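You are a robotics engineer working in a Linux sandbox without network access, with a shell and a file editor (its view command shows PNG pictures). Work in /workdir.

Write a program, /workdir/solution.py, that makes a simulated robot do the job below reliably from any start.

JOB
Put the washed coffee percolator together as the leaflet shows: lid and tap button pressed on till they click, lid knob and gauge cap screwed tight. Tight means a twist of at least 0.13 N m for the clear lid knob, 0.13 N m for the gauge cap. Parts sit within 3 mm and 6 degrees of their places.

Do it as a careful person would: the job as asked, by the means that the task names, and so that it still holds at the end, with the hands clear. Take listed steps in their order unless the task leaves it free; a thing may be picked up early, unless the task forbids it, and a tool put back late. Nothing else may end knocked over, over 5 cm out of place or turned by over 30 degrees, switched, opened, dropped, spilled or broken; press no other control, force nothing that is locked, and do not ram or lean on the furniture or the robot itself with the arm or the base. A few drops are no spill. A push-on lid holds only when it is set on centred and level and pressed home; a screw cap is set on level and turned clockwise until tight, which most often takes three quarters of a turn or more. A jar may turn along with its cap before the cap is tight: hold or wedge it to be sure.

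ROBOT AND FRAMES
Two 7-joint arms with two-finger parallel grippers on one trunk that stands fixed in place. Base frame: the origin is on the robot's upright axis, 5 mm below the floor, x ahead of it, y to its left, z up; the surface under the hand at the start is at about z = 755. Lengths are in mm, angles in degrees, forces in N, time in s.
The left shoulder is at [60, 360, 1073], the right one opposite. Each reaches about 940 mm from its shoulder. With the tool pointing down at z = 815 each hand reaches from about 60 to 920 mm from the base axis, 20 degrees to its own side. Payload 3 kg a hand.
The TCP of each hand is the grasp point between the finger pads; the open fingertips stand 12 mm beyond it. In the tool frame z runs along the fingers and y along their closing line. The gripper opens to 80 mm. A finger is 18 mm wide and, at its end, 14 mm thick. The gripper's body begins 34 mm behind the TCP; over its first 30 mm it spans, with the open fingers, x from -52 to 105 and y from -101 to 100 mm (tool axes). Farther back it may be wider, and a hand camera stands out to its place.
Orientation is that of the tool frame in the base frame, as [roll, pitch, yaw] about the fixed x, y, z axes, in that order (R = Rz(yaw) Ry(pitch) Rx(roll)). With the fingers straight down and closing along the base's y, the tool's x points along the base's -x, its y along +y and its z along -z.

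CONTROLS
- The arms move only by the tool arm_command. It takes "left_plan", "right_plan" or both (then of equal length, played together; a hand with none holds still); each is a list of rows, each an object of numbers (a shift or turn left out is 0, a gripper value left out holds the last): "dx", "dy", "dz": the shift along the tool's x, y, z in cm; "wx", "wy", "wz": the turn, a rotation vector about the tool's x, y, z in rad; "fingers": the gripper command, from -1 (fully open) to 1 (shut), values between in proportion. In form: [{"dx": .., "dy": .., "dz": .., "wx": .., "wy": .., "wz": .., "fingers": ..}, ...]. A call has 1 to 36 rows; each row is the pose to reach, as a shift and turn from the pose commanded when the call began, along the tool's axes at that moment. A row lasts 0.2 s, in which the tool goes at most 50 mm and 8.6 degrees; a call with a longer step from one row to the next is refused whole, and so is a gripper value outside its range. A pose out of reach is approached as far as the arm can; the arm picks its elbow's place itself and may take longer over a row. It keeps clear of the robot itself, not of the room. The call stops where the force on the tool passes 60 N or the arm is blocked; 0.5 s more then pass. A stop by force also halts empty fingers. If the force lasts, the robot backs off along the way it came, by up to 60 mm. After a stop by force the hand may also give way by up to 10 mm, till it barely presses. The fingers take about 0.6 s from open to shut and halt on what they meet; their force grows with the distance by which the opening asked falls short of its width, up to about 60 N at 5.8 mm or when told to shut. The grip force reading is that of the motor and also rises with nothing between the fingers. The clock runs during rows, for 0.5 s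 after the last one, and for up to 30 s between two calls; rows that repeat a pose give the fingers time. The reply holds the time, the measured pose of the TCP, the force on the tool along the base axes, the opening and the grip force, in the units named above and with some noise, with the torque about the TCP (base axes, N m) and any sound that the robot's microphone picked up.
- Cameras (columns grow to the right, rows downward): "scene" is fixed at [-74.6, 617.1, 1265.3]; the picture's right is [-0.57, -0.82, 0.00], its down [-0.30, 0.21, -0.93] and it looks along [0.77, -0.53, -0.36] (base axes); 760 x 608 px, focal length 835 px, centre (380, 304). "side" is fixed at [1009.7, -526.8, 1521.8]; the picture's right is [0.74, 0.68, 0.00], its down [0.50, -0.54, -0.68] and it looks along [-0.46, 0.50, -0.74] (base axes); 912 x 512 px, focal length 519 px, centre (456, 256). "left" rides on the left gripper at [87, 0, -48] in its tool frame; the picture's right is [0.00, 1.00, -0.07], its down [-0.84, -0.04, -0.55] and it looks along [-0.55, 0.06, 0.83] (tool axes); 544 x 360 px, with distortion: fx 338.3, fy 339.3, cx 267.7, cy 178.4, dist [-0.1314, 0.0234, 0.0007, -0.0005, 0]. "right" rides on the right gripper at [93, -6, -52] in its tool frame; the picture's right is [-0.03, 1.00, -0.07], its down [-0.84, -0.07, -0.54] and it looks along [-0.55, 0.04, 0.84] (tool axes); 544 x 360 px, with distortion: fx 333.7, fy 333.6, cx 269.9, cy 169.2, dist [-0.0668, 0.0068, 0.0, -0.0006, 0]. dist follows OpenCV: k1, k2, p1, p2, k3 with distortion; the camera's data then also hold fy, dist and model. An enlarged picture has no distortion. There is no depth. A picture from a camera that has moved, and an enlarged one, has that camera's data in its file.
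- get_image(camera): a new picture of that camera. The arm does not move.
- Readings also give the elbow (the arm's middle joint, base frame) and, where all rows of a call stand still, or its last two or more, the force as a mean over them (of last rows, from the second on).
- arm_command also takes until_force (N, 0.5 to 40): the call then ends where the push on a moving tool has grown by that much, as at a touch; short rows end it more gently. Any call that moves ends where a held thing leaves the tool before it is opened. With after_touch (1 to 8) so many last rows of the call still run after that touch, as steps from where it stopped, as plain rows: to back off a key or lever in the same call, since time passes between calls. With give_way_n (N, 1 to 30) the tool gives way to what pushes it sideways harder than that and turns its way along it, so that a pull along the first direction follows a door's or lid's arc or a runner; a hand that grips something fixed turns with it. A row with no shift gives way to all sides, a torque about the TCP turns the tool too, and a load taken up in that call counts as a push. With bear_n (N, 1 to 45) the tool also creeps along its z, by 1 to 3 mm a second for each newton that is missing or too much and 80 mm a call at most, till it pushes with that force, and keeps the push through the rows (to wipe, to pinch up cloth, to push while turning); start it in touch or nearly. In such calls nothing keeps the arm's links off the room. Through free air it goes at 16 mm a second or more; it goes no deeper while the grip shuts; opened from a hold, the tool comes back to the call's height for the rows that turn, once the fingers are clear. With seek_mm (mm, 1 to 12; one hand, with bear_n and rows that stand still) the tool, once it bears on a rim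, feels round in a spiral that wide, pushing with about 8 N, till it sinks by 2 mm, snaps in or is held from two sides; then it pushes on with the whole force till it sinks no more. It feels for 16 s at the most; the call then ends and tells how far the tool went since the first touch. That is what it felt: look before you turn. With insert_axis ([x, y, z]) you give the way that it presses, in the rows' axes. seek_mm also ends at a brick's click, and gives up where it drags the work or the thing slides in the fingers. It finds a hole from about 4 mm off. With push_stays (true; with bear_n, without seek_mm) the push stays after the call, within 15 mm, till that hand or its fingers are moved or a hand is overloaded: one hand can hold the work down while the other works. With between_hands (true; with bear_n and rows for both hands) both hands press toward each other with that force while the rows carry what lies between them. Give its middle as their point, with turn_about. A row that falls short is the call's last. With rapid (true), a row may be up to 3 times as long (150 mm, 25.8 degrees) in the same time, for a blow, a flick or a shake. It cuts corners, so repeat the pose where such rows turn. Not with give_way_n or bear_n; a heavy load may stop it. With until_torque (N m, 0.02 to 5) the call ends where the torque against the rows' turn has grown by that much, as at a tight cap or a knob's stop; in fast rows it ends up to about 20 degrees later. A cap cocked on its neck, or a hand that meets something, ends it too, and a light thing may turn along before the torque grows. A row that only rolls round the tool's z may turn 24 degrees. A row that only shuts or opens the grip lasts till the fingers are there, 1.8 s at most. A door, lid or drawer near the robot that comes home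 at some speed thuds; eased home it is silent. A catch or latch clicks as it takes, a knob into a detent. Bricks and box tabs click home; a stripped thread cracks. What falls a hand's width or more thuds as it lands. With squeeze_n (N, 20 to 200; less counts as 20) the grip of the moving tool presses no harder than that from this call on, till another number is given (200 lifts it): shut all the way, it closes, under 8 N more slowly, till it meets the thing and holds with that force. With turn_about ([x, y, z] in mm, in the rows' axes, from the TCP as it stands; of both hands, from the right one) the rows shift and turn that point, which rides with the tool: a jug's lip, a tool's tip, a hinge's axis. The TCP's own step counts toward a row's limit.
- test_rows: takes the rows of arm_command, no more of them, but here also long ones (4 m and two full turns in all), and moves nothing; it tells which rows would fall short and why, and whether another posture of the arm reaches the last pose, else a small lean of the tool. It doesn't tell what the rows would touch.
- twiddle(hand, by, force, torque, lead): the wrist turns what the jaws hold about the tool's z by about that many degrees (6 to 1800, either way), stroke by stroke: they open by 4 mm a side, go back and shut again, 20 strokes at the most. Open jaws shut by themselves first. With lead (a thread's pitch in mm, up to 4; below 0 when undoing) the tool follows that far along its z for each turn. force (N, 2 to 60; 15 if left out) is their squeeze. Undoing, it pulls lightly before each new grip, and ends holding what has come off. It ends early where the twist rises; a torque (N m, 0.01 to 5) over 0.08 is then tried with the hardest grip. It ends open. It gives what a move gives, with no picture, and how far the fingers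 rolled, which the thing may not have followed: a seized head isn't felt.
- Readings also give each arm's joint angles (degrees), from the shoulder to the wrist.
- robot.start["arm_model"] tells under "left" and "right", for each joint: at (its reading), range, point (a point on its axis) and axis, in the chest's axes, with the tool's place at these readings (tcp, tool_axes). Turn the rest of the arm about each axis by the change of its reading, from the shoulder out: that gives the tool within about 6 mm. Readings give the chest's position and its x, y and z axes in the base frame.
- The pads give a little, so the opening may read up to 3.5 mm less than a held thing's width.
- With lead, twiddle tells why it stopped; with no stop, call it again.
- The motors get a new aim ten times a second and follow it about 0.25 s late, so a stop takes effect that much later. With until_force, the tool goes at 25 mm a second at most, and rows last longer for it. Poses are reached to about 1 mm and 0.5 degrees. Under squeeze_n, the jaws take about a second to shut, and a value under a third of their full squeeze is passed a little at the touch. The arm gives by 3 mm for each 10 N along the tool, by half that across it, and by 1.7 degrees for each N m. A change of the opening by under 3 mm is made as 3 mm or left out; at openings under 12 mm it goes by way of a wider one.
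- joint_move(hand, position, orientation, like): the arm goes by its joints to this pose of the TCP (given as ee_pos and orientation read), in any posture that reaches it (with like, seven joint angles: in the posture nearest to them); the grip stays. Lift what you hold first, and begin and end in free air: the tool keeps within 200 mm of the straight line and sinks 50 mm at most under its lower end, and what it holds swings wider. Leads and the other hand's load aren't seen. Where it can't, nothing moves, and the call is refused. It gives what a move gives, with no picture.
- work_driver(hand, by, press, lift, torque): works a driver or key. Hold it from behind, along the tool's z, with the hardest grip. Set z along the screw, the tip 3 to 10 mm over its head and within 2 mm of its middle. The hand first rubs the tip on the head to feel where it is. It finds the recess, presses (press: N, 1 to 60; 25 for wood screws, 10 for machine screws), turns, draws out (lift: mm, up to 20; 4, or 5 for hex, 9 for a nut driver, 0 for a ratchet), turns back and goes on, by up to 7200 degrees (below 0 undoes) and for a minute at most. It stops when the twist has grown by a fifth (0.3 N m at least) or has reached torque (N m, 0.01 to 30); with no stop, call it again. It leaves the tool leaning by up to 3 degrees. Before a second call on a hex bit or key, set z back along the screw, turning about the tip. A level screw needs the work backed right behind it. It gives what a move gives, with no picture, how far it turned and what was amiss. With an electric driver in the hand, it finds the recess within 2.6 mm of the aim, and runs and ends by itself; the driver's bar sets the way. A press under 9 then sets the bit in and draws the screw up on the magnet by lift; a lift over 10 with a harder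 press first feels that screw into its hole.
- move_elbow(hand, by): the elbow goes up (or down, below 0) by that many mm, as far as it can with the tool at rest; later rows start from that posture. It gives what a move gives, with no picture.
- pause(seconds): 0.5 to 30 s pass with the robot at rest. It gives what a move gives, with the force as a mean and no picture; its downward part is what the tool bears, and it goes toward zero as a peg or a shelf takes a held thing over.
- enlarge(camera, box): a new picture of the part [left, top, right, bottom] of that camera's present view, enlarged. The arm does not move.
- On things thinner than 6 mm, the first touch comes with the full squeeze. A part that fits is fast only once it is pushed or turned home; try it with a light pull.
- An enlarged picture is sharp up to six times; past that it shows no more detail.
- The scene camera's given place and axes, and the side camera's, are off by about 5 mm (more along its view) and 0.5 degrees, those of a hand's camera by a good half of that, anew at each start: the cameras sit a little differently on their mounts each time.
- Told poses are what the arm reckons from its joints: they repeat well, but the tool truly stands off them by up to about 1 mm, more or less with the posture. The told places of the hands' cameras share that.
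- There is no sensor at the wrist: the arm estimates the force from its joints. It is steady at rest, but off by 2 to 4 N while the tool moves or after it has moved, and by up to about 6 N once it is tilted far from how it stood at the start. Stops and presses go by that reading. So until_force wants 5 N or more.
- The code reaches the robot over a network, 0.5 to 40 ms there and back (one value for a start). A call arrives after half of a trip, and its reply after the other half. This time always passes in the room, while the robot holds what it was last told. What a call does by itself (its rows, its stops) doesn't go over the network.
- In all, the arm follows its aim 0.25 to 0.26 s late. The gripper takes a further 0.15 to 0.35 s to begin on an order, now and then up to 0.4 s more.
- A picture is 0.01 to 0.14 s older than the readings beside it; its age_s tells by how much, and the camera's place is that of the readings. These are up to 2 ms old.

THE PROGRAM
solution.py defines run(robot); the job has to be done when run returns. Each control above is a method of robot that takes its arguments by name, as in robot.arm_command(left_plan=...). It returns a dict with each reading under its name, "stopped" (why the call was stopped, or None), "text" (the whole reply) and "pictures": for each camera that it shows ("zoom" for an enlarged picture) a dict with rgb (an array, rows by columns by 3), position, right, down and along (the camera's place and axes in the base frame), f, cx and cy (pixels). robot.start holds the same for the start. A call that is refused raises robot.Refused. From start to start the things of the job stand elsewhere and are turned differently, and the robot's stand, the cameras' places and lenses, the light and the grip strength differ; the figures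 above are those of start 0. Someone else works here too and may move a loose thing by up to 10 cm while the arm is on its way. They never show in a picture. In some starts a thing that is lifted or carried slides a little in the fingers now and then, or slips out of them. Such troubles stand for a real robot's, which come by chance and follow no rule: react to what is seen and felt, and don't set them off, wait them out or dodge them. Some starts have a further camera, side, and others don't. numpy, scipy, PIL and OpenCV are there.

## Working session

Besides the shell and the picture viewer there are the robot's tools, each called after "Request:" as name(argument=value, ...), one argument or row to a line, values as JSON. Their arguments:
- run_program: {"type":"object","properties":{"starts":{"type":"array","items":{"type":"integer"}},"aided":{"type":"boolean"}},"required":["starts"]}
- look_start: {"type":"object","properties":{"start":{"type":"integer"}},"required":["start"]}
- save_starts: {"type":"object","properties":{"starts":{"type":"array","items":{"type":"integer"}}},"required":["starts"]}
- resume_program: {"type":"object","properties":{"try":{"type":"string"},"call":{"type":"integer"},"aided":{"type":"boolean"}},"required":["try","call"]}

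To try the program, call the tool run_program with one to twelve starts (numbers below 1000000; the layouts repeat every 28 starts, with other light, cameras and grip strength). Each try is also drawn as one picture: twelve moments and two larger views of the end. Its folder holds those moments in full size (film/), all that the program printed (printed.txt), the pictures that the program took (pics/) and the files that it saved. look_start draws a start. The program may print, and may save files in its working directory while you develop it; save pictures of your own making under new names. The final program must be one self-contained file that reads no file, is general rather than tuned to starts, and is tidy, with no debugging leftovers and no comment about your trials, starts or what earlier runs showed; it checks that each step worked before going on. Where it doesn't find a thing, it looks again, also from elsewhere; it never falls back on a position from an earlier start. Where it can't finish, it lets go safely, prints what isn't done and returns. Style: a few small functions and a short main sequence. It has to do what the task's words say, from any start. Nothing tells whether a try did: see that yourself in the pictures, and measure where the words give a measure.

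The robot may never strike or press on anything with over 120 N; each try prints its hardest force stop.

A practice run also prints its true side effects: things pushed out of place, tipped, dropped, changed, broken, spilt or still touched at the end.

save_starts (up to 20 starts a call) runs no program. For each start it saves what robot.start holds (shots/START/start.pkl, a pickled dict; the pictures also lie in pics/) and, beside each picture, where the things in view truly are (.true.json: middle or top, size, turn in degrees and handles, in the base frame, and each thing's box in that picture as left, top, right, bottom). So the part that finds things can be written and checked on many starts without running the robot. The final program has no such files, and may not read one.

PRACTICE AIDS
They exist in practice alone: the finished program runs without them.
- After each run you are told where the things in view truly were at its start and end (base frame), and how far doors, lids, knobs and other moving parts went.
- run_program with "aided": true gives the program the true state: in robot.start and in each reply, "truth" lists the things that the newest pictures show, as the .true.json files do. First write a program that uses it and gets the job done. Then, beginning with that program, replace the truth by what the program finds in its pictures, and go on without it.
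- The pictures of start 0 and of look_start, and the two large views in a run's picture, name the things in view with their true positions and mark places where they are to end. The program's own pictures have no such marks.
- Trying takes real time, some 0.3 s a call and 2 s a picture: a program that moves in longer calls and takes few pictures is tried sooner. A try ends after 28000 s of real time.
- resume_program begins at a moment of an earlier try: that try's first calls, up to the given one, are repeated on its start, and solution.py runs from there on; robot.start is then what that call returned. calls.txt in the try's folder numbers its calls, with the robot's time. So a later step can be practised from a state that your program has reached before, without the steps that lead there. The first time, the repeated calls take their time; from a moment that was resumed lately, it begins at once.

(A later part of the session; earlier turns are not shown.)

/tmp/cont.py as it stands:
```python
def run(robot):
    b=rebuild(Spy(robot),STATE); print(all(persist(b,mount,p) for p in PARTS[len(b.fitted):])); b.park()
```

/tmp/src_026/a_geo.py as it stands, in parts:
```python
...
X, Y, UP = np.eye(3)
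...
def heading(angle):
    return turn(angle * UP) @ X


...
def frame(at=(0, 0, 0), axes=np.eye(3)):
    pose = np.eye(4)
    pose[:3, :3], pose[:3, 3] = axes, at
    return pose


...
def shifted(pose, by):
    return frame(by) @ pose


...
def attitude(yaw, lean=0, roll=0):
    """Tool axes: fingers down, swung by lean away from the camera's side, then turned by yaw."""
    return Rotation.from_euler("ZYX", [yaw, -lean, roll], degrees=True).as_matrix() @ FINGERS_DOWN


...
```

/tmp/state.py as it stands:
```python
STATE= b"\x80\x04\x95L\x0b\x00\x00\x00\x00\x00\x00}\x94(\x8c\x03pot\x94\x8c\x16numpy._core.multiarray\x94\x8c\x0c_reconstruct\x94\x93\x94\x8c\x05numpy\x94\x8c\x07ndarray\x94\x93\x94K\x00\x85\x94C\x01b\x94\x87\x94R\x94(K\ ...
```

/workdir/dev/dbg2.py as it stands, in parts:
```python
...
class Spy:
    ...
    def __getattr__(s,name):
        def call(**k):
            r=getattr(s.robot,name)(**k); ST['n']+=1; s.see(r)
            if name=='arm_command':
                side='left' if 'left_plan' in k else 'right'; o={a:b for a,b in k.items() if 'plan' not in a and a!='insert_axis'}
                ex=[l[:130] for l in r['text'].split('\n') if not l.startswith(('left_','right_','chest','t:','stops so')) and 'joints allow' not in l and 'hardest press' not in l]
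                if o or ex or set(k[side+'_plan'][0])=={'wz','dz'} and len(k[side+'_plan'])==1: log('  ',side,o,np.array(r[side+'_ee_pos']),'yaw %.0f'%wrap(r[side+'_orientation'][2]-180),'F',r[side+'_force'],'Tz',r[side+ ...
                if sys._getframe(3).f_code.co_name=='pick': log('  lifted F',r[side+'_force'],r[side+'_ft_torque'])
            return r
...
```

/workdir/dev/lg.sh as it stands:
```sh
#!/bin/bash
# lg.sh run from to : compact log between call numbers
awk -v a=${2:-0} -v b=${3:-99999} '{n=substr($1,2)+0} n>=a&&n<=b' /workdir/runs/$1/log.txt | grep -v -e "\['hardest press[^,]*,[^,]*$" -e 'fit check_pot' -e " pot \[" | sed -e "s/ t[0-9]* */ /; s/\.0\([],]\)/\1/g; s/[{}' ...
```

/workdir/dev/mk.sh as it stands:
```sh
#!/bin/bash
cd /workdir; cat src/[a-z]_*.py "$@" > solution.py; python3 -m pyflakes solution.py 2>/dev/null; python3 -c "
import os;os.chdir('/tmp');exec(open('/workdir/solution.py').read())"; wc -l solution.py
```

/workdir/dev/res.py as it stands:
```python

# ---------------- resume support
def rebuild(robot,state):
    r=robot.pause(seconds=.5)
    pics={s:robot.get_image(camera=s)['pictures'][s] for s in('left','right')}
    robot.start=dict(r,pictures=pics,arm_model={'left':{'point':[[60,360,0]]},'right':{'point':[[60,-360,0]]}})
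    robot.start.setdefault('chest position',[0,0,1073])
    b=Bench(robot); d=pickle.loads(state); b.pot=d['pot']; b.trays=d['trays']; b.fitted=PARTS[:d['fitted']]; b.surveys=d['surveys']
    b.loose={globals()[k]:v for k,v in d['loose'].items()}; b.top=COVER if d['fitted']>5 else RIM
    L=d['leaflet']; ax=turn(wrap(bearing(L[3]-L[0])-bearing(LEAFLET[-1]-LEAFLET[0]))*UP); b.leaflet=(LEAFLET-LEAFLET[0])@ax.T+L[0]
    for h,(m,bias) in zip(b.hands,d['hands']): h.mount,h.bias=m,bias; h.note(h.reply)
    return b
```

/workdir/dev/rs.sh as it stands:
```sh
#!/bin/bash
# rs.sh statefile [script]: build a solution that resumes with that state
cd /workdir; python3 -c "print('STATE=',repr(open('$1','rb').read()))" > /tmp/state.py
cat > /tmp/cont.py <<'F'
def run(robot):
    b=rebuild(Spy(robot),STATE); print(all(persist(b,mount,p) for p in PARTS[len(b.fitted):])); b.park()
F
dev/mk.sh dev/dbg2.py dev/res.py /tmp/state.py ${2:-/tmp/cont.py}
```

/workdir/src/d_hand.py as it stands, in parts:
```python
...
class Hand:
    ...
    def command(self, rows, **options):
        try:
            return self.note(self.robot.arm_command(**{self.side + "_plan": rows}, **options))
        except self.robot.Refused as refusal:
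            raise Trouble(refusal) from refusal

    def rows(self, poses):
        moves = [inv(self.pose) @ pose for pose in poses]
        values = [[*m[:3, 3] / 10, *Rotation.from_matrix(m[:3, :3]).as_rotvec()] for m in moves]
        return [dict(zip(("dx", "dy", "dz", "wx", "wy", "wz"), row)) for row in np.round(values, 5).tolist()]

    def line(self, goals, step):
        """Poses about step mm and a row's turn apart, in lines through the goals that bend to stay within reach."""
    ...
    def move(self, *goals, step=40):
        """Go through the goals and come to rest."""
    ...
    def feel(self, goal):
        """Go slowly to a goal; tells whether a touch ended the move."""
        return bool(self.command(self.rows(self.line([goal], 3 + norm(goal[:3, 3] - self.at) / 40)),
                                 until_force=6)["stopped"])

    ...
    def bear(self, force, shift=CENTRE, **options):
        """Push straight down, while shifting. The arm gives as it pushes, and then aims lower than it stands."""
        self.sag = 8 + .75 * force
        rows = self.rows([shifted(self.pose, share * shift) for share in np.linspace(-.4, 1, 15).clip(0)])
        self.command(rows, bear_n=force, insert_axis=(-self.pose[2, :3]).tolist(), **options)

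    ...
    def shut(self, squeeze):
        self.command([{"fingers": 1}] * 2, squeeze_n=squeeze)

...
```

Request:
run_program(
  starts=[28,57,34,8,10,18],
  aided=true,
)

```text
start 28: the program ran to its end; ended at 1197 s after 762 calls; force stops 0; side effects: none; picture: runs/033_start28/film.png
truly, at the start (base frame, mm): coffee percolator middle [643.0, 19.0, 856.0], turned -103.0 degrees; pump stem middle [598.0, 340.0, 838.0], turned 171.0 degrees; basket spring middle [502.0, 252.0, 770.0], turned 120.0 degrees; brass collar middle [724.0, 253.0, 765.0], turned -82.0 degrees; coffee basket middle [626.0, 245.0, 781.0], turned -14.0 degrees; spreader plate middle [755.0, 350.0, 769.0], turned -16.0 degrees; gauge tube middle [666.0, -297.0, 823.0], turned 17.0 degrees; percolator lid middle [775.0, -223.0, 776.0], turned -179.0 degrees; clear lid knob middle [641.0, -216.0, 774.0], turned -79.0 degrees; gauge cap middle [596.0, -239.0, 773.0], turned -122.0 degrees; tap button middle [632.0, -288.0, 771.0], turned 14.0 degrees; green parts tray middle [634.0, 311.0, 763.0], turned -87.0 degrees; coffee percolator leaflet middle [883.0, 41.0, 1042.0], turned -84.0 degrees; green parts tray middle [718.0, -239.0, 767.0], turned -73.0 degrees
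truly, at the end (base frame, mm): coffee percolator middle [661.0, 4.0, 856.0], turned -106.0 degrees; pump stem middle [684.0, -3.0, 876.0], turned 112.0 degrees; basket spring middle [684.0, -2.0, 874.0], turned 156.0 degrees; brass collar middle [684.0, -3.0, 888.0], turned -179.0 degrees; coffee basket middle [684.0, -4.0, 914.0], turned -56.0 degrees; spreader plate middle [684.0, -3.0, 942.0], turned -84.0 degrees; gauge tube middle [599.0, -44.0, 877.0], turned 14.0 degrees; percolator lid middle [684.0, -3.0, 964.0], turned -137.0 degrees; clear lid knob middle [684.0, -3.0, 987.0], turned -22.0 degrees; gauge cap middle [600.0, -44.0, 933.0], turned 30.0 degrees; tap button middle [580.0, 28.0, 837.0], turned -109.0 degrees; coffee percolator leaflet middle [883.0, 41.0, 1042.0], turned -84.0 degrees
truly, parts that move: mash mill crank turns from 0 (shut) to 360 (open) degrees: -0 at the start, -0 to -0 on the way, -0 at the end; cheese grater crank turns from 0 (shut) to 360 (open) degrees: -0 at the start, -0 to -0 on the way, -0 at the end
Trouble: the basket spring does not go on
Trouble: the coffee basket is not where it was seen
The percolator is put together.
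t 1196.8 calls 762 cpu 155

start 57: the program ran to its end; ended at 1012 s after 645 calls; force stops 0; side effects: none; picture: runs/033_start57/film.png
truly, at the start (base frame, mm): coffee percolator middle [633.0, 146.0, 844.0], turned -77.0 degrees; pump stem middle [616.0, 360.0, 826.0], turned 7.0 degrees; basket spring middle [650.0, 322.0, 756.0], turned 98.0 degrees; brass collar middle [503.0, 476.0, 751.0], turned -65.0 degrees; coffee basket middle [481.0, 339.0, 767.0], turned -114.0 degrees; spreader plate middle [678.0, 476.0, 757.0], turned -145.0 degrees; gauge tube middle [570.0, -155.0, 811.0], turned 62.0 degrees; percolator lid middle [725.0, -54.0, 762.0], turned 123.0 degrees; clear lid knob middle [591.0, -30.0, 760.0], turned 149.0 degrees; gauge cap middle [538.0, -139.0, 759.0], turned -157.0 degrees; tap button middle [535.0, -56.0, 757.0], turned -54.0 degrees; coffee percolator leaflet middle [834.0, 197.0, 1028.0], turned -83.0 degrees; green parts tray middle [557.0, 413.0, 748.0], turned -83.0 degrees; green parts tray middle [648.0, -83.0, 753.0], turned -85.0 degrees; mash mill crank middle [1005.0, 308.0, 1056.0], turned to -0.0 degrees (shut 0.0, open 360.0)
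truly, at the end (base frame, mm): coffee percolator middle [634.0, 147.0, 844.0], turned -79.0 degrees; pump stem middle [658.0, 151.0, 865.0], turned -11.0 degrees; basket spring middle [658.0, 151.0, 864.0], turned 77.0 degrees; brass collar middle [658.0, 150.0, 878.0], turned -23.0 degrees; coffee basket middle [657.0, 150.0, 904.0], turned -46.0 degrees; spreader plate middle [658.0, 151.0, 934.0], turned 164.0 degrees; gauge tube middle [599.0, 75.0, 866.0], turned 98.0 degrees; percolator lid middle [658.0, 152.0, 956.0], turned 37.0 degrees; clear lid knob middle [658.0, 152.0, 979.0], turned 94.0 degrees; gauge cap middle [600.0, 75.0, 924.0], turned 52.0 degrees; tap button middle [549.0, 131.0, 825.0], turned 151.0 degrees; coffee percolator leaflet middle [834.0, 197.0, 1028.0], turned -83.0 degrees
truly, parts that move: mash mill crank turns from 0 (shut) to 360 (open) degrees: -0 at the start, -0 to -0 on the way, -0 at the end; cheese grater crank turns from 0 (shut) to 360 (open) degrees: -0 at the start, -0 to -0 on the way, -0 at the end
Trouble: something is in the way of the basket spring
The percolator is put together.
t 1012.0 calls 645 cpu 127

start 34: the program ran to its end; ended at 1165 s after 694 calls; force stops 0; side effects: none; picture: runs/033_start34/film.png
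truly, at the start (base frame, mm): coffee percolator middle [723.0, 96.0, 855.0], turned -69.0 degrees; pump stem middle [730.0, 411.0, 775.0], turned 114.0 degrees; basket spring middle [807.0, 255.0, 768.0], turned 84.0 degrees; brass collar middle [604.0, 292.0, 764.0], turned 93.0 degrees; coffee basket middle [686.0, 288.0, 780.0], turned -83.0 degrees; spreader plate middle [725.0, 424.0, 771.0], turned 17.0 degrees; gauge tube middle [720.0, -219.0, 822.0], turned 3.0 degrees; percolator lid middle [827.0, -161.0, 775.0], turned -3.0 degrees; clear lid knob middle [728.0, -100.0, 773.0], turned -19.0 degrees; gauge cap middle [655.0, -212.0, 772.0], turned -58.0 degrees; tap button middle [645.0, -127.0, 770.0], turned -169.0 degrees; green parts tray middle [776.0, -166.0, 766.0], turned -86.0 degrees; green parts tray middle [689.0, 342.0, 761.0], turned -83.0 degrees; coffee percolator leaflet middle [966.0, 122.0, 1041.0], turned -83.0 degrees
truly, at the end (base frame, mm): coffee percolator middle [721.0, 25.0, 855.0], turned -71.0 degrees; pump stem middle [744.0, 32.0, 875.0], turned -143.0 degrees; basket spring middle [744.0, 33.0, 874.0], turned -3.0 degrees; brass collar middle [743.0, 32.0, 887.0], turned 37.0 degrees; coffee basket middle [744.0, 32.0, 913.0], turned -124.0 degrees; spreader plate middle [744.0, 33.0, 941.0], turned -4.0 degrees; gauge tube middle [700.0, -50.0, 876.0], turned 34.0 degrees; percolator lid middle [744.0, 33.0, 963.0], turned -32.0 degrees; clear lid knob middle [744.0, 33.0, 986.0], turned -55.0 degrees; gauge cap middle [700.0, -50.0, 932.0], turned 169.0 degrees; tap button middle [642.0, -3.0, 836.0], turned -135.0 degrees; green parts tray middle [693.0, 338.0, 761.0], turned -83.0 degrees; coffee percolator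 leaflet middle [966.0, 122.0, 1041.0], turned -83.0 degrees
truly, parts that move: mash mill crank turns from 0 (shut) to 360 (open) degrees: -0 at the start, -0 to -0 on the way, -0 at the end
Trouble: something is in the way of the basket spring
The percolator is put together.
t 1164.6 calls 694 cpu 284

start 8: the program ran to its end; ended at 552 s after 328 calls; force stops 0; side effects: perk seat was dropped, not set down; picture: runs/033_start8/film.png
truly, at the start (base frame, mm): coffee percolator middle [429.0, -87.0, 849.0], turned -82.0 degrees; pump stem middle [380.0, -375.0, 830.0], turned -1.0 degrees; basket spring middle [623.0, -388.0, 761.0], turned 116.0 degrees; brass collar middle [265.0, 49.0, 757.0], turned -3.0 degrees; coffee basket middle [438.0, -291.0, 772.0], turned -179.0 degrees; spreader plate middle [547.0, -252.0, 760.0], turned -71.0 degrees; gauge tube middle [367.0, 144.0, 816.0], turned 13.0 degrees; percolator lid middle [451.0, 237.0, 767.0], turned -162.0 degrees; clear lid knob middle [340.0, 238.0, 765.0], turned -66.0 degrees; gauge cap middle [293.0, 157.0, 764.0], turned -28.0 degrees; tap button middle [283.0, 243.0, 762.0], turned 121.0 degrees; coffee percolator leaflet middle [675.0, -44.0, 1033.0], turned -85.0 degrees; cheese grater crank middle [887.0, -308.0, 1055.0], turned to -0.0 degrees (shut 0.0, open 360.0); green parts tray middle [472.0, -329.0, 753.0], turned -71.0 degrees; green parts tray middle [408.0, 198.0, 758.0], turned -79.0 degrees; cheese bowl middle [855.0, -449.0, 906.0], turned -132.0 degrees
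truly, at the end (base frame, mm): coffee percolator middle [498.0, -83.0, 849.0], turned -85.0 degrees; pump stem middle [523.0, -81.0, 869.0], turned -56.0 degrees; basket spring middle [523.0, -82.0, 868.0], turned 59.0 degrees; brass collar middle [375.0, -38.0, 757.0], turned 41.0 degrees; coffee basket middle [438.0, -291.0, 772.0], turned -179.0 degrees; spreader plate middle [547.0, -252.0, 760.0], turned -71.0 degrees; gauge tube middle [622.0, 335.0, 752.0], turned -19.0 degrees; percolator lid middle [381.0, 273.0, 768.0], turned -85.0 degrees; clear lid knob middle [297.0, 234.0, 765.0], turned 85.0 degrees; gauge cap middle [309.0, 343.0, 760.0], turned 96.0 degrees; tap button middle [276.0, 208.0, 762.0], turned -129.0 degrees; coffee percolator leaflet middle [696.0, -42.0, 1033.0], turned -83.0 degrees; green parts tray middle [472.0, -329.0, 753.0], turned -71.0 degrees; green parts tray middle [370.0, 168.0, 758.0], turned -34.0 degrees
truly, parts that move: cheese grater crank turns from 0 (shut) to 360 (open) degrees: -0 at the start, -0 to -0 on the way, -0 at the end
Trouble: stopped in row 11 (right hand): the held thing left the tool; the commanded pose is now the measured one
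Trouble: stopped in row 5 (left hand): the held thing left the tool; the commanded pose is now the measured one
Trouble: the brass collar is not to be seen
Trouble: something is in the way of the brass collar
Trouble: the brass collar slipped out
too many attempts
t 551.8 calls 327 cpu 279

start 10: the program ran to its end; ended at 1026 s after 643 calls; force stops 0; side effects: none; picture: runs/033_start10/film.png
truly, at the start (base frame, mm): coffee percolator middle [686.0, 61.0, 855.0], turned -89.0 degrees; pump stem middle [756.0, 241.0, 837.0], turned 132.0 degrees; basket spring middle [555.0, 250.0, 769.0], turned -23.0 degrees; brass collar middle [772.0, 382.0, 764.0], turned -26.0 degrees; coffee basket middle [648.0, 263.0, 780.0], turned -108.0 degrees; spreader plate middle [661.0, 379.0, 768.0], turned 161.0 degrees; gauge tube middle [543.0, -276.0, 823.0], turned 72.0 degrees; percolator lid middle [700.0, -189.0, 775.0], turned -135.0 degrees; clear lid knob middle [572.0, -152.0, 773.0], turned 27.0 degrees; gauge cap middle [500.0, -221.0, 772.0], turned -168.0 degrees; tap button middle [492.0, -116.0, 770.0], turned 109.0 degrees; green parts tray middle [620.0, -203.0, 766.0], turned -101.0 degrees; green parts tray middle [665.0, 307.0, 762.0], turned -93.0 degrees; coffee percolator leaflet middle [883.0, 34.0, 1041.0], turned -95.0 degrees; cheese grater crank middle [1046.0, -262.0, 1063.0], turned to -0.0 degrees (shut 0.0, open 360.0)
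truly, at the end (base frame, mm): coffee percolator middle [704.0, 54.0, 855.0], turned -103.0 degrees; pump stem middle [729.0, 48.0, 875.0], turned 10.0 degrees; basket spring middle [730.0, 47.0, 874.0], turned -104.0 degrees; brass collar middle [730.0, 48.0, 888.0], turned -27.0 degrees; coffee basket middle [730.0, 48.0, 913.0], turned -143.0 degrees; spreader plate middle [730.0, 48.0, 942.0], turned 145.0 degrees; gauge tube middle [647.0, 2.0, 876.0], turned 87.0 degrees; percolator lid middle [728.0, 49.0, 964.0], turned -148.0 degrees; clear lid knob middle [728.0, 49.0, 987.0], turned -36.0 degrees; gauge cap middle [647.0, 2.0, 932.0], turned -144.0 degrees; tap button middle [622.0, 72.0, 836.0], turned -61.0 degrees; coffee percolator leaflet middle [885.0, 34.0, 1041.0], turned -96.0 degrees; green parts tray middle [620.0, -203.0, 766.0], turned -101.0 degrees
truly, parts that move: cheese grater crank turns from 0 (shut) to 360 (open) degrees: -0 at the start, -0 to -0 on the way, -0 at the end; mash mill crank turns from 0 (shut) to 360 (open) degrees: -0 at the start, -0 to -0 on the way, -0 at the end
The percolator is put together.
t 1026.0 calls 643 cpu 88

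start 18: the program ran to its end; ended at 1119 s after 705 calls; force stops 0; side effects: perk left tray hangs over the edge; picture: runs/033_start18/film.png
truly, at the start (base frame, mm): coffee percolator middle [690.0, -92.0, 846.0], turned -111.0 degrees; pump stem middle [732.0, 206.0, 827.0], turned 96.0 degrees; basket spring middle [656.0, 107.0, 758.0], turned -96.0 degrees; brass collar middle [784.0, 271.0, 753.0], turned 95.0 degrees; coffee basket middle [754.0, 117.0, 769.0], turned -96.0 degrees; spreader plate middle [902.0, 211.0, 758.0], turned -35.0 degrees; gauge tube middle [645.0, -431.0, 813.0], turned -3.0 degrees; percolator lid middle [804.0, -359.0, 764.0], turned -152.0 degrees; clear lid knob middle [660.0, -299.0, 762.0], turned 112.0 degrees; gauge cap middle [625.0, -370.0, 761.0], turned 15.0 degrees; tap button middle [591.0, -301.0, 759.0], turned 98.0 degrees; green parts tray middle [769.0, 170.0, 750.0], turned -96.0 degrees; coffee percolator leaflet middle [992.0, -103.0, 1030.0], turned -96.0 degrees; green parts tray middle [731.0, -353.0, 755.0], turned -91.0 degrees
truly, at the end (base frame, mm): coffee percolator middle [699.0, -137.0, 846.0], turned -55.0 degrees; pump stem middle [719.0, -122.0, 866.0], turned 150.0 degrees; basket spring middle [719.0, -122.0, 865.0], turned -91.0 degrees; brass collar middle [719.0, -122.0, 879.0], turned 162.0 degrees; coffee basket middle [719.0, -122.0, 905.0], turned -88.0 degrees; spreader plate middle [716.0, 148.0, 758.0], turned -139.0 degrees; gauge tube middle [699.0, -216.0, 867.0], turned 10.0 degrees; percolator lid middle [720.0, -121.0, 956.0], turned -102.0 degrees; clear lid knob middle [720.0, -121.0, 979.0], turned 76.0 degrees; gauge cap middle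 [698.0, -216.0, 929.0], turned -137.0 degrees; tap button middle [628.0, -186.0, 827.0], turned -35.0 degrees
truly, parts that move: mash mill crank turns from 0 (shut) to 360 (open) degrees: -0 at the start, -0 to -0 on the way, -0 at the end; cheese grater crank turns from 0 (shut) to 360 (open) degrees: -0 at the start, -0 to -0 on the way, -0 at the end
Trouble: the spreader plate has shifted in the fingers
Trouble: the thread does not get tight
The percolator is put together.
t 1119.4 calls 705 cpu 101
```

```bash
cd /workdir; grep -e "==" -e TROUBLE -e carried runs/033_start18/log.txt | cut -c1-60 | tr '\n' ';'; echo; W=220 dev/lg.sh 033_start18 200 290 | awk '/== spreader/{p=1} /== lid/{p=0} p' | grep -v squeeze
```

```text
#30 t40 == pump stem ;#74 t117  carried pot 29.0 [0. 0. 0.];#102 t164 == basket spring ;#135 t212 == brass collar ;#168 t259 == coffee basket ;#201 t305 == spreader plate ;#224 t340 !! TROUBLE the spreader plate has shifted in the f;#234 t361 == spreader plate again;#248 t376 == lid ;#267 t407  carried pot -85.0 [0. 0. 0.];#280 t431  carried pot 0 [82.27 47.5   0.  ];#335 t512 == lid knob ;#467 t748 !! TROUBLE the thread does not get tight @ ['faste;#472 t759 == lid knob again;#524 t836 == gauge tube ;#555 t883 == gauge cap ;#638 t1003 == tap button ;
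#201 == spreader plate 
#204 plan_pick left risk 2.14 [902.75 209.74 766.4] [-0.48 29.33 0.86] up [0. 0. 243.]
#210 fit take_hold SPREADER [0.45 0.66] d [-0.49 1.38 0.53] at [901.4 211.2 758.7] tilt 5.5 true [901 211 758] tilt 5 z[744 773]
#210 fit take_hold SPREADER [0.07 0.3] d [1.54 1.49 1.05] at [902.6 211.4 757.8] tilt 0.0 true [901 211 758] tilt 5 z[744 773]
#212 left force: 6 [902. 211.1 767.5] yaw -0 F [-0.3 -1.7 3.1] Tz -0.08 w 35.1 
#217 lifted F [0.5 -2.5 -1.9] [-0.11 0.09 -0.11]
#218 plan_insertion left risk 1.10 [711.5 -99.66 942.99] [-80.17 35.27 0.] up [0. 0. 77.]
#224 fit see_load SPREADER [0.16 0.13] d [-0.21 -0.12 0.1] at [712.4 -98.2 970.8] tilt 0.8 true [712 -100 962] tilt 39 z[918 1007]
#224 !! TROUBLE the spreader plate has shifted in the fingers @ [fetch insert g see_load need] true [712 -100 962] tilt 39 z[918 1007]
#227 plan_setting_down left risk 5.42 [715.51 143.94 765.73] [-110.17 35.27 0.] up [0. 0. 254.]
#230 left force: 6 [713.9 144. 777.7] yaw -110 F [-0.1 -1.3 1.5] Tz -0.14 w 18.0 ["STOP force]
#234 == spreader plate again
#240 fit find_pot RIM [0.58 0.69] d [-1.37 -1.6 5.41] at [603.6 -156.6 947.4] tilt 0.0 
#246 fit shows_at SPREADER [0.33] d [2.97 -0.14 -1.71] at [606.4 -156.7 932.1] tilt 0.0 true [716 148 758] tilt 5 z[744 773]
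#248 fit shows_at SPREADER [0.33] d [3.35 -0.44 -2.48] at [606.8 -157. 931.3] tilt 0.0 true [716 148 758] tilt 5 z[744 773]
#248 done true [716 148 758] tilt 5 z[744 773]
```

View /workdir/runs/033_start18/film.png

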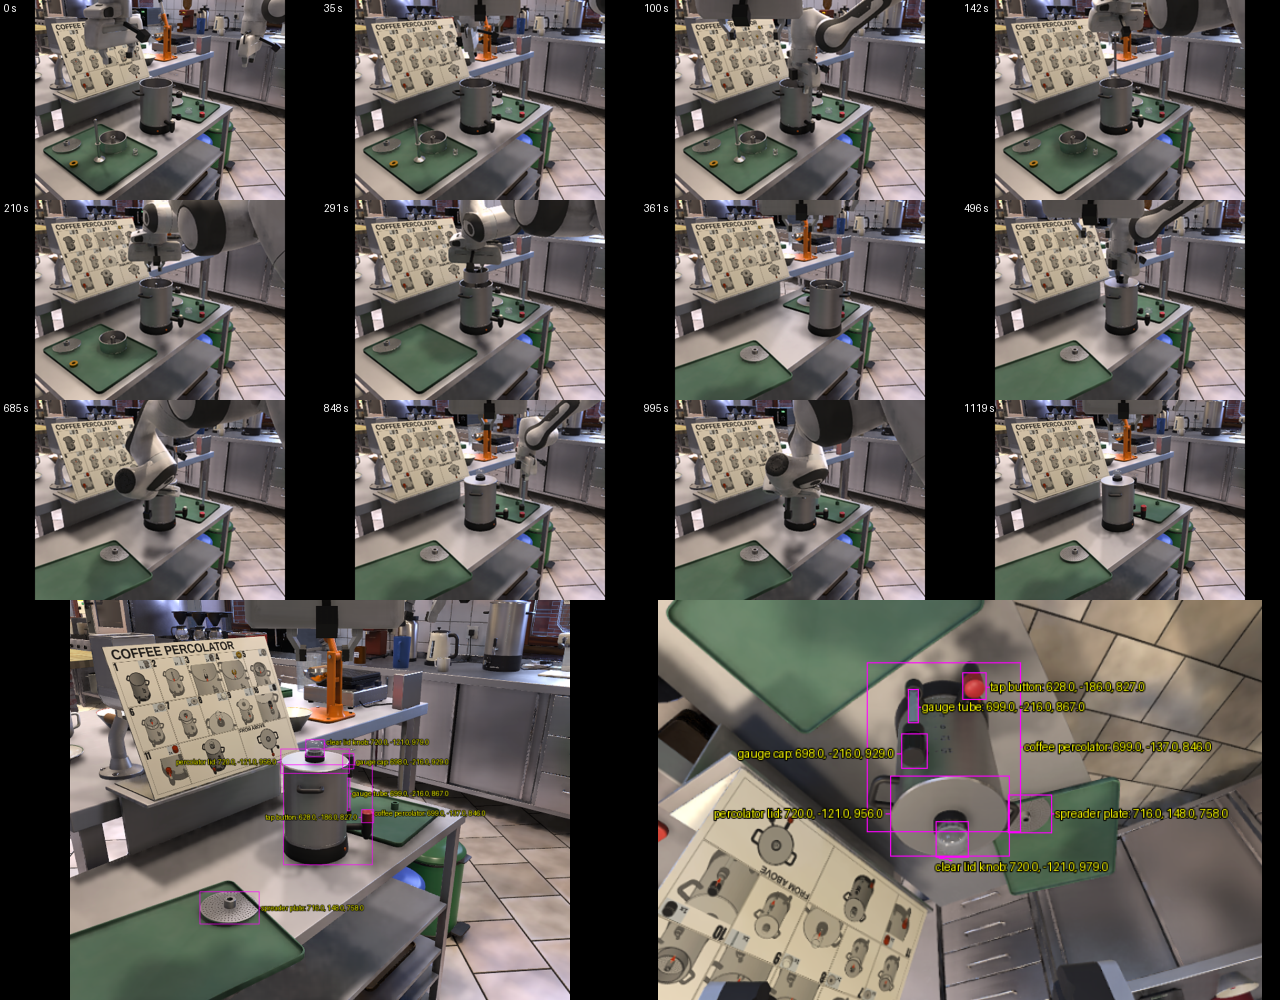

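```bash
cd /workdir && W=200 dev/lg.sh 033_start8 0 230 | awk '/== brass/{p=1} p' | grep -v -e search -e remedies | head -14; grep -h "lifted F" runs/033_start{28,57,34,10,8}/log.txt | sed 's/.*F //; s/\]//g; s/\[//g; s/,//g' | awk '{printf "%s/%.2f ", $3, sqrt($4*$4+$5*$5)}'; ls runs/033_start8/*.pkl runs/033_start18/state2*; cat > /tmp/x.py <<'E'
def run(robot):
    b=rebuild(Spy(robot),STATE); h,o=b.hands; p0=h.pose.copy()
    def rep(tag): print(tag,h.at,h.reply['left_force'],h.torque,h.reply['right_force'],h.width,[(t['centre'],t.get('tilt')) for t in robot.get_image(camera='left').get('truth') if 'spring' in t['name'] or 'tray' in t['name'] and t['centre'][1]>0])
    g=frame([612,275,762],attitude(40,35)); o.shut(40); o.move(shifted(g,np.array([-110,-110,330]))); o.move(shifted(g,30*UP),step=15); o.feel(shifted(g,-10*UP)); o.bear(45,push_stays=True); rep('held')
    h.shut(200)
    for z in (4,8,12,18,26,36):
        h.command(h.rows(h.line([shifted(p0,z*heading(-25))],3))); rep(z)
E
dev/rs.sh runs/026_start12/state126.pkl /tmp/x.py
```

```text
#120 == brass collar 
#121 right [283. -314.9 1171.7] yaw 55 F [0.6 -0.8 -0.2] Tz -0.11 w 27.8 [head pan tilt: [-7.8 53.7]]
#123 plan_pick right risk 0.96 [265.78 48.86 768.03] [135.01 -0.63 1.94] up [0. 0. 245.]
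#124 right [283.2 -314.8 1171.8] yaw 55 F [0.6 -0.7 -0.2] Tz -0.11 w 40.6 [head pan tilt: [-7.8 53.7]]
#125 left [283.4 399.3 1192.6] yaw -55 F [0.4 -0.5 0.3] Tz -0.04 w 80.0 [head pan tilt: [-7.8 53.7]]
#126 right [265.6 49.1 1013.] yaw 135 F [-0.2 0 -0.8] Tz -0.02 w 40.6 [head pan tilt: [-7.8 53.7]]
#127 right [265.9 47.7 928.6] yaw 135 F [-1 0 0.1] Tz 0.09 w 40.6 [head pan tilt: [-7.8 53.7]]
#129 right [265.6 49. 797.8] yaw 135 F [-0.6 -0.1 0.3] Tz 0.04 w 40.6 [head pan tilt: [-7.8 53.7]]
#130 fit take_hold COLLAR [0.68 0.66] d [-0.44 1.2 -1.04] at [265.2 49.8 758.2] tilt 2.9 true [265 49 757] tilt 1 z[752 762]
#130 fit take_hold COLLAR [0.66 0.61] d [-0.45 1.6 1.9] at [265.1 50. 757.8] tilt 0.0 true [265 49 757] tilt 1 z[752 762]
#131 right [265.3 48.9 793.8] yaw 135 F [-0.5 0.3 0.5] Tz 0.05 w 40.6 [head pan tilt: [-7.8 53.7]]
#132 right force: 6 [265.7 49.5 766.8] yaw 135 F [0.8 0.5 -0.7] Tz 0.09 w 40.6 [head pan tilt: [-7.8 53.7]]
#133 right [265.7 49.5 766.9] yaw 135 F [0.7 0.2 -0.8] Tz 0.07 w 40.6 [head pan tilt: [-7.8 53.7]]
#134 right [265.6 49.5 765.8] yaw 135 F [0.8 0 -0.7] Tz 0.09 w 40.6 [head pan tilt: [-7.8 53.7]]
0.2/0.22 2.0/0.19 0.2/0.01 1.0/0.13 -1.1/0.15 0.2/0.06 -1.3/0.25 -1.5/0.28 -1.8/0.25 -1.8/0.04 0.2/0.17 -0.4/0.17 -0.9/0.12 0.2/0.10 -1.1/0.10 -0.8/0.08 -0.7/0.30 -0.1/0.25 -2.5/0.15 -0.6/0.31 -2.6/0.30 -2.7/0.03 -1.4/0.12 -1.1/0.12 -1.1/0.06 -2.3/0.12 -0.9/0.03 0.1/0.08 1.0/0.14 0.3/0.14 -0.1/0.19 1.1/0.08 -0.3/0.26 0.0/0.45 -1.4/0.10 -1.3/0.26 -0.6/0.18 -1.8/0.22 -0.6/0.32 -1.0/0.07 0.0/0.11 -0.4/0.28 -1.1/0.08 -1.0/0.07 -5.2/0.46 -2.1/0.02 -3.0/0.09 runs/033_start18/state201.pkl
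runs/033_start18/state234.pkl
runs/033_start18/state248.pkl
runs/033_start8/fits.pkl
runs/033_start8/state120.pkl
runs/033_start8/state145.pkl
runs/033_start8/state191.pkl
runs/033_start8/state219.pkl
runs/033_start8/state277.pkl
runs/033_start8/state30.pkl
runs/033_start8/state88.pkl
1420 solution.py
```

Request:
resume_program(
  try="026_start12",
  call=140,
  aided=true,
)

```text
start 12: the program ran to its end; ended at 263 s after 22 calls; force stops 0; side effects: perk left tray is still touched; perk spring is still touched; picture: runs/034_start12/film.png
truly, at the start (base frame, mm): coffee percolator middle [696.0, 83.0, 854.0], turned 87.0 degrees; pump stem middle [875.0, 366.0, 835.0], turned -71.0 degrees; basket spring middle [745.0, 214.0, 763.0], turned -56.0 degrees; brass collar middle [826.0, 441.0, 757.0], turned 102.0 degrees; coffee basket middle [695.0, 338.0, 774.0], turned -136.0 degrees; spreader plate middle [858.0, 278.0, 761.0], turned -103.0 degrees; gauge tube middle [744.0, -208.0, 820.0], turned 177.0 degrees; percolator lid middle [866.0, -94.0, 769.0], turned 172.0 degrees; clear lid knob middle [720.0, -109.0, 767.0], turned -72.0 degrees; gauge cap middle [697.0, -196.0, 766.0], turned -132.0 degrees; tap button middle [650.0, -115.0, 764.0], turned -35.0 degrees; green parts tray middle [799.0, -148.0, 760.0], turned -78.0 degrees; green parts tray middle [748.0, 334.0, 754.0], turned -86.0 degrees; coffee percolator leaflet middle [1004.0, 131.0, 1034.0], turned -83.0 degrees
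truly, at the end (base frame, mm): coffee percolator middle [718.0, 84.0, 854.0], turned -79.0 degrees; pump stem middle [742.0, 89.0, 875.0], turned -136.0 degrees; basket spring middle [769.0, 204.0, 763.0], turned -57.0 degrees; brass collar middle [856.0, 429.0, 757.0], turned 101.0 degrees; coffee basket middle [722.0, 329.0, 774.0], turned -138.0 degrees; spreader plate middle [884.0, 264.0, 761.0], turned -104.0 degrees; gauge tube middle [744.0, -208.0, 820.0], turned 177.0 degrees; percolator lid middle [866.0, -94.0, 769.0], turned 172.0 degrees; clear lid knob middle [720.0, -109.0, 767.0], turned -72.0 degrees; gauge cap middle [697.0, -196.0, 766.0], turned -132.0 degrees; tap button middle [650.0, -115.0, 764.0], turned -35.0 degrees; green parts tray middle [775.0, 323.0, 754.0], turned -87.0 degrees; coffee percolator leaflet middle [1004.0, 131.0, 1034.0], turned -83.0 degrees; green parts tray middle [799.0, -148.0, 760.0], turned -78.0 degrees
held [743.2  212.83 777.56] [1.3, 2.9, 1.6] 0.2 [1.7, -0.4, 0.1] 16.1 [([745.0, 216.0, 763.0], 0), ([749.0, 335.0, 754.0], 0)]
4 [744.9  214.13 777.16] [-1.7, 10.6, -0.1] -0.01 [-7.2, -10.1, 44.7] 16.1 [([746.0, 216.0, 763.0], 0), ([751.0, 335.0, 754.0], 0)]
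8 [747.5  208.83 777.46] [-12.1, 11.9, -0.6] -0.19 [1.2, -7.0, 42.5] 16.1 [([748.0, 210.0, 763.0], 1), ([757.0, 330.0, 754.0], 0)]
12 [751.7  207.83 777.16] [-19.8, 12.7, 2.7] 0.01 [11.4, -6.0, 42.5] 16.1 [([752.0, 210.0, 763.0], 1), ([761.0, 329.0, 754.0], 0)]
18 [756.8  206.13 777.26] [-31.9, 16.5, 5.3] 0.17 [19.6, -8.1, 43.7] 16.1 [([757.0, 208.0, 763.0], 1), ([765.0, 327.0, 754.0], 0)]
26 [766.2  202.73 777.36] [-32.7, 17.6, 5.9] 0.32 [30.1, -11.4, 42.8] 16.1 [([767.0, 205.0, 763.0], 1), ([773.0, 324.0, 754.0], 0)]
36 [769.   201.73 777.56] [-45.0, 25.1, 11.0] 0.47 [35.1, -14.1, 43.8] 16.1 [([769.0, 204.0, 763.0], 3), ([775.0, 323.0, 754.0], 0)]
```

```bash
cd /workdir && sed -i "s/and 'hardest press' not in l\]/and 'hardest press' not in l and 'head pan' not in l]/" dev/dbg2.py && sed -i 's/s\/until_\/\/"/s\/until_\/\/; s\/.head pan.*\/\/"/' dev/lg.sh && grep squeeze runs/033_start18/log.txt | grep '#21' | cut -c1-90; grep squeeze runs/033_start8/log.txt | grep '#13' | cut -c1-90; cat > /tmp/x.py <<'E'
def run(robot):
    b=rebuild(Spy(robot),STATE); h,o=b.hands; p0=h.pose.copy()
    def rep(tag): print(tag,h.at,h.reply['left_force'],h.torque,h.reply['right_force'],h.width,[(t['centre'],t.get('tilt')) for t in robot.get_image(camera='left').get('truth') if 'spreader' in t['name'] or 'tray' in t['name'] and t['centre'][1]>0])
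    g=frame([650,150,756],attitude(55,45)); o.shut(40); o.move(shifted(g,np.array([-110,-110,280]))); o.move(shifted(g,30*UP),step=15); o.feel(shifted(g,-10*UP)); o.bear(45,push_stays=True); rep('held')
    h.shut(200)
    for z in (8,16,26,36):
        h.command(h.rows(h.line([shifted(p0,z*heading(193))],3))); rep(z)
E
dev/rs.sh runs/033_start18/state201.pkl /tmp/x.py
```

```text
#216 t327    left {'squeeze_n': 45} [902.3 210.8 767.5] yaw 0 F [-0.2, -3.3, 5.8] Tz -0.01
#136 t215    right {'squeeze_n': 45} [265.6  49.1 766.9] yaw 134 F [1.3, -0.8, 0.2] Tz -0.
1420 solution.py
```

Request:
resume_program(
  try="033_start18",
  call=216,
  aided=true,
)

```text
start 18: the program crashed; ended at 335 s after 6 calls; force stops 0; side effects: perk spreader is still touched; picture: runs/035_start18/film.png
truly, at the start (base frame, mm): coffee percolator middle [690.0, -92.0, 846.0], turned -111.0 degrees; pump stem middle [732.0, 206.0, 827.0], turned 96.0 degrees; basket spring middle [656.0, 107.0, 758.0], turned -96.0 degrees; brass collar middle [784.0, 271.0, 753.0], turned 95.0 degrees; coffee basket middle [754.0, 117.0, 769.0], turned -96.0 degrees; spreader plate middle [902.0, 211.0, 758.0], turned -35.0 degrees; gauge tube middle [645.0, -431.0, 813.0], turned -3.0 degrees; percolator lid middle [804.0, -359.0, 764.0], turned -152.0 degrees; clear lid knob middle [660.0, -299.0, 762.0], turned 112.0 degrees; gauge cap middle [625.0, -370.0, 761.0], turned 15.0 degrees; tap button middle [591.0, -301.0, 759.0], turned 98.0 degrees; green parts tray middle [769.0, 170.0, 750.0], turned -96.0 degrees; coffee percolator leaflet middle [992.0, -103.0, 1030.0], turned -96.0 degrees; green parts tray middle [731.0, -353.0, 755.0], turned -91.0 degrees
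truly, at the end (base frame, mm): coffee percolator middle [687.0, -103.0, 846.0], turned -80.0 degrees; pump stem middle [711.0, -99.0, 866.0], turned 120.0 degrees; basket spring middle [710.0, -100.0, 865.0], turned -122.0 degrees; brass collar middle [711.0, -100.0, 879.0], turned 135.0 degrees; coffee basket middle [711.0, -99.0, 905.0], turned -101.0 degrees; spreader plate middle [901.0, 211.0, 758.0], turned -35.0 degrees; gauge tube middle [645.0, -431.0, 813.0], turned -3.0 degrees; percolator lid middle [804.0, -359.0, 764.0], turned -152.0 degrees; clear lid knob middle [660.0, -299.0, 762.0], turned 112.0 degrees; gauge cap middle [625.0, -370.0, 761.0], turned 15.0 degrees; tap button middle [591.0, -301.0, 759.0], turned 98.0 degrees; green parts tray middle [769.0, 169.0, 750.0], turned -96.0 degrees; coffee percolator leaflet middle [992.0, -103.0, 1030.0], turned -96.0 degrees
truly, parts that move: mash mill crank turns from 0 (shut) to 360 (open) degrees: -0 at the start, -0 to -0 on the way, -0 at the end; cheese grater crank turns from 0 (shut) to 360 (open) degrees: -0 at the start, -0 to -0 on the way, -0 at the end
Traceback (most recent call last):
  File "solution.py", line 1417, in run
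    g=frame([650,150,756],attitude(55,45)); o.shut(40); o.move(shifted(g,np.array([-110,-110,280]))); o.move(shifted(g,30*UP),step=15); o.feel(shifted(g,-10*UP)); o.bear(45,push_stays=True); rep('held')
                                                                                                      ~~~~~~^^^^^^^^^^^^^^^^^^^^^^^^^^
  File "solution.py", line 468, in move
    raise Trouble(stopped or f"the {self.side} hand fell short")
<run_path>.Trouble: the right hand fell short
```

```bash
cd /workdir && tail -1 runs/035_start18/log.txt | cut -c1-260; sed -i 's/frame(\[650,150,756\],attitude(55,45))/frame([635,115,756],attitude(30,45))/; s/np.array(\[-110,-110,280\])/np.array([-140,-130,200])/; s/heading(193)/heading(199)/' /tmp/x.py; dev/rs.sh runs/033_start18/state201.pkl /tmp/x.py
```

```text
#6 t335    right {} [608.2 108.9 880.7] yaw 55 F [1.0, 0.4, -0.1] Tz 0.38 w 0.0 ['right hand out of reach, approached as far as the arm can: row 13 (row 13: the arm would meet the other arm; short by 8.0 mm and 0']
1420 solution.py
```

Request:
resume_program(
  try="033_start18",
  call=216,
  aided=true,
)

```text
start 18: the program ran to its end; ended at 349 s after 18 calls; force stops 0; side effects: perk left tray is still touched; perk spreader is still touched; picture: runs/036_start18/film.png
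truly, at the start (base frame, mm): coffee percolator middle [690.0, -92.0, 846.0], turned -111.0 degrees; pump stem middle [732.0, 206.0, 827.0], turned 96.0 degrees; basket spring middle [656.0, 107.0, 758.0], turned -96.0 degrees; brass collar middle [784.0, 271.0, 753.0], turned 95.0 degrees; coffee basket middle [754.0, 117.0, 769.0], turned -96.0 degrees; spreader plate middle [902.0, 211.0, 758.0], turned -35.0 degrees; gauge tube middle [645.0, -431.0, 813.0], turned -3.0 degrees; percolator lid middle [804.0, -359.0, 764.0], turned -152.0 degrees; clear lid knob middle [660.0, -299.0, 762.0], turned 112.0 degrees; gauge cap middle [625.0, -370.0, 761.0], turned 15.0 degrees; tap button middle [591.0, -301.0, 759.0], turned 98.0 degrees; green parts tray middle [769.0, 170.0, 750.0], turned -96.0 degrees; coffee percolator leaflet middle [992.0, -103.0, 1030.0], turned -96.0 degrees; green parts tray middle [731.0, -353.0, 755.0], turned -91.0 degrees
truly, at the end (base frame, mm): coffee percolator middle [687.0, -103.0, 846.0], turned -80.0 degrees; pump stem middle [711.0, -99.0, 866.0], turned 120.0 degrees; coffee basket middle [711.0, -99.0, 905.0], turned -101.0 degrees; spreader plate middle [873.0, 202.0, 759.0], turned -31.0 degrees; gauge tube middle [645.0, -431.0, 813.0], turned -3.0 degrees; percolator lid middle [804.0, -359.0, 764.0], turned -152.0 degrees; clear lid knob middle [660.0, -299.0, 762.0], turned 112.0 degrees; gauge cap middle [625.0, -370.0, 761.0], turned 15.0 degrees; tap button middle [591.0, -301.0, 759.0], turned 98.0 degrees; green parts tray middle [744.0, 152.0, 750.0], turned -92.0 degrees; coffee percolator leaflet middle [992.0, -103.0, 1030.0], turned -96.0 degrees
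held [902.77 210.92 767.59] [-0.1, -3.1, 5.8] -0.03 [0.6, 0.4, -0.6] 19.5 [([901.0, 212.0, 759.0], 5), ([769.0, 170.0, 750.0], 0)]
8 [898.67 211.82 768.29] [11.5, 5.2, 1.6] -0.12 [1.3, 1.3, 46.7] 19.8 [([897.0, 211.0, 759.0], 5), ([766.0, 169.0, 750.0], 0)]
16 [886.37 203.32 768.19] [14.1, 1.7, -4.5] -0.03 [1.3, 0.9, 46.3] 19.8 [([886.0, 203.0, 759.0], 5), ([755.0, 157.0, 750.0], 0)]
26 [875.77 198.92 768.39] [-0.6, -2.3, 3.0] -0.12 [1.0, 0.4, 45.0] 19.5 [([876.0, 199.0, 759.0], 5), ([746.0, 151.0, 750.0], 0)]
36 [872.77 202.12 768.29] [15.7, -0.9, 0.7] 0.08 [0.8, 0.5, 45.9] 19.5 [([873.0, 202.0, 759.0], 5), ([744.0, 152.0, 750.0], 0)]
```

```bash
cd /workdir && W=150 dev/lg.sh 033_start18 368 524 | grep -v -e squeeze | awk 'NR<8 || /TROUBLE|==|fit|bear|STOP/ || NR%4==0' | cut -c1-150 | head -40; W=170 dev/lg.sh 033_start18 590 640 | grep -v squeeze
```

```text
#370 left force: 6 [675.6 -55.2 965.9] yaw -75 F [2.3 -1.6 2.2] Tz -0.29 w 0.0 
#374 left force: 6 [675.9 -55.5 964.7] yaw -75 F [1.6 -1.6 0.6] Tz -0.35 w 0.0 ["STOP force]
#375 left bear_n: 25 push_stays: True [677. -56.1 964.2] yaw -77 F [2.1 -1.2 24.3] Tz -0.25 w 0.0 
#381 fit take_hold KNOB [0.54 0.56] d [-0.23 0.2 -0.74] at [690.8 -109.3 985.4] tilt 1.4 true [691 -110 986] tilt 0 z[971 1000]
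#381 fit take_hold KNOB [0.54 0.52] d [0.04 -0.1 -0.27] at [691.1 -109.6 985.9] tilt 0.0 true [691 -110 986] tilt 0 z[971 1000]
#383 right force: 6 [691.5 -109.2 986.2] yaw 150 F [0 -0.4 0.8] Tz 0.29 w 51.3 
#388 right torque: 0.35 [690.8 -110. 985.8] yaw 60 F [-0.7 -1.8 2.9] Tz 0.09 w 35.1 
#392 right torque: 0.35 [693.3 -110.3 984.2] yaw 60 F [4 0.4 0.9] Tz 0.05 w 35.7 
#408 right torque: 0.35 [694.4 -110.6 983.8] yaw 60 F [5.4 -1.9 1.1] Tz 0.01 w 34.8 
#424 right torque: 0.35 [691.8 -109.2 980.9] yaw 60 F [-4.1 0.3 3.9] Tz 0.14 w 0.0 
#440 right torque: 0.35 [691.7 -108.9 978.2] yaw 60 F [-1.2 0.7 0.8] Tz 0.05 w 0.0 
#456 right torque: 0.35 [692.3 -109. 975.5] yaw 60 F [0.5 1 2.5] Tz 0.12 w 0.0 
#467 !! TROUBLE the thread does not get tight @ [fasten screw] true [717 -138 979] tilt 0 z[965 994]
#472 == lid knob again
#478 fit find_pot COVER [0.66 0.7] d [2.23 0.79 -0.09] at [717.2 -139.2 957.2] tilt 0.0 
#484 fit shows_at KNOB [0.49] d [-0.7 0.63 -5.95] at [715.8 -137.8 980.7] tilt 0.0 true [717 -138 979] tilt 0 z[965 994]
#487 fit shows_at KNOB [0.56] d [-1.07 -0.49 -5.06] at [715.4 -139. 981.6] tilt 0.0 true [717 -138 979] tilt 0 z[965 994]
#489 fit shows_at KNOB [0.53] d [-0.47 -0.03 0.35] at [716. -138.5 980.3] tilt 0.0 true [717 -138 979] tilt 0 z[965 994]
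#497 left force: 6 [701.8 -84.1 964.9] yaw -74 F [1.8 -2 2.5] Tz -0.4 w 0.0 ["STOP force]
#498 left bear_n: 25 push_stays: True [702.4 -84.1 964.4] yaw -76 F [2 -1.7 24.8] Tz -0.52 w 0.0 
#504 fit take_hold KNOB [0.58 0.58] d [0.03 0.22 -7.34] at [716.6 -138.1 979.3] tilt 0.5 true [717 -138 979] tilt 0 z[965 994]
#504 fit take_hold KNOB [0.44 0.42] d [6.06 -2.62 -0.13] at [722.6 -140.9 986.5] tilt 0.0 true [717 -138 979] tilt 0 z[965 994]
#511 right torque: 0.35 [714.1 -136.8 979.7] yaw 134 F [-4.8 -1.1 1.5] Tz 0.12 w 34.8 [STOP torque]
#512 right [714.1 -136.8 979.7] yaw 130 F [-2.2 -1 0.4] Tz 0.37 w 34.8 
#524 fit shows_at KNOB [0.49] d [0.39 -0.04 -0.91] at [713.9 -134.7 979.] tilt 0.0 true [714 -134 979] tilt 0 z[965 994]
#524 done true [714 -134 979] tilt 0 z[965 994]
#524 == gauge tube 
#594 fit take_hold CAP [0.61 0.69] d [-0.76 -0.06 0.25] at [683.3 -225.4 931.] tilt 0.3 true [684 -225 930] tilt 0 z[917 944]
#594 fit take_hold CAP [0.6 0.69] d [-0.78 -0.08 0.21] at [683.3 -225.5 930.9] tilt 0.0 true [684 -225 930] tilt 0 z[917 944]
#596 right force: 6 [682.6 -225.6 940.1] yaw 100 F [1 -0.9 0.4] Tz 0.21 w 40.8 
#604 left force: 6 [681. -51.3 916.7] yaw -68 F [1.5 -1.6 1.6] Tz -0.24 w 74.1 
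#609 right torque: 0.35 [683.1 -225.6 940.3] yaw 44 F [0.9 -1.5 0.7] Tz 0.23 w 25.5 
#613 right torque: 0.35 [682.8 -225.5 939.9] yaw 44 F [0.2 -0.9 0.1] Tz 0.09 w 25.5 
#617 right torque: 0.35 [682.7 -225.5 938.9] yaw 44 F [1.4 0.2 -0.5] Tz 0.07 w 25.2 
#621 right torque: 0.35 [683.1 -225.3 938.3] yaw 44 F [0.6 -1 0.2] Tz 0.23 w 25.2 [STOP torque]
#622 right [683.1 -225.3 938.3] yaw 40 F [0.2 -0.2 1] Tz 0.19 w 25.2 
#623 right [683.1 -225.2 938.3] yaw 36 F [1 0.9 -0.5] Tz 0.19 w 25.2 
#624 right [683. -225.3 938.3] yaw 32 F [0.5 0.3 0.8] Tz 0.01 w 25.2 
#625 right [683. -225.3 938.3] yaw 28 F [0.1 -1.5 1.3] Tz 0.14 w 25.2 
#626 right [682.2 -225. 938.5] yaw 25 F [-2.3 -1.1 1.8] Tz 0.68 w 25.2 
#627 right [683.2 -225.7 938.3] yaw 20 F [-1.5 -0.6 -0.1] Tz 0.1 w 25.2 
#628 right [682.1 -224.6 938.2] yaw 18 F [-2.9 -0.6 0.1] Tz 1.4 w 25.2 
#638 fit shows_at CAP [0.7] d [-0.76 -1.3 3.86] at [684.5 -224.5 928.5] tilt 0.0 true [684 -225 929] tilt 0 z[916 942]
#638 done true [684 -225 929] tilt 0 z[916 942]
#638 == tap button 
```

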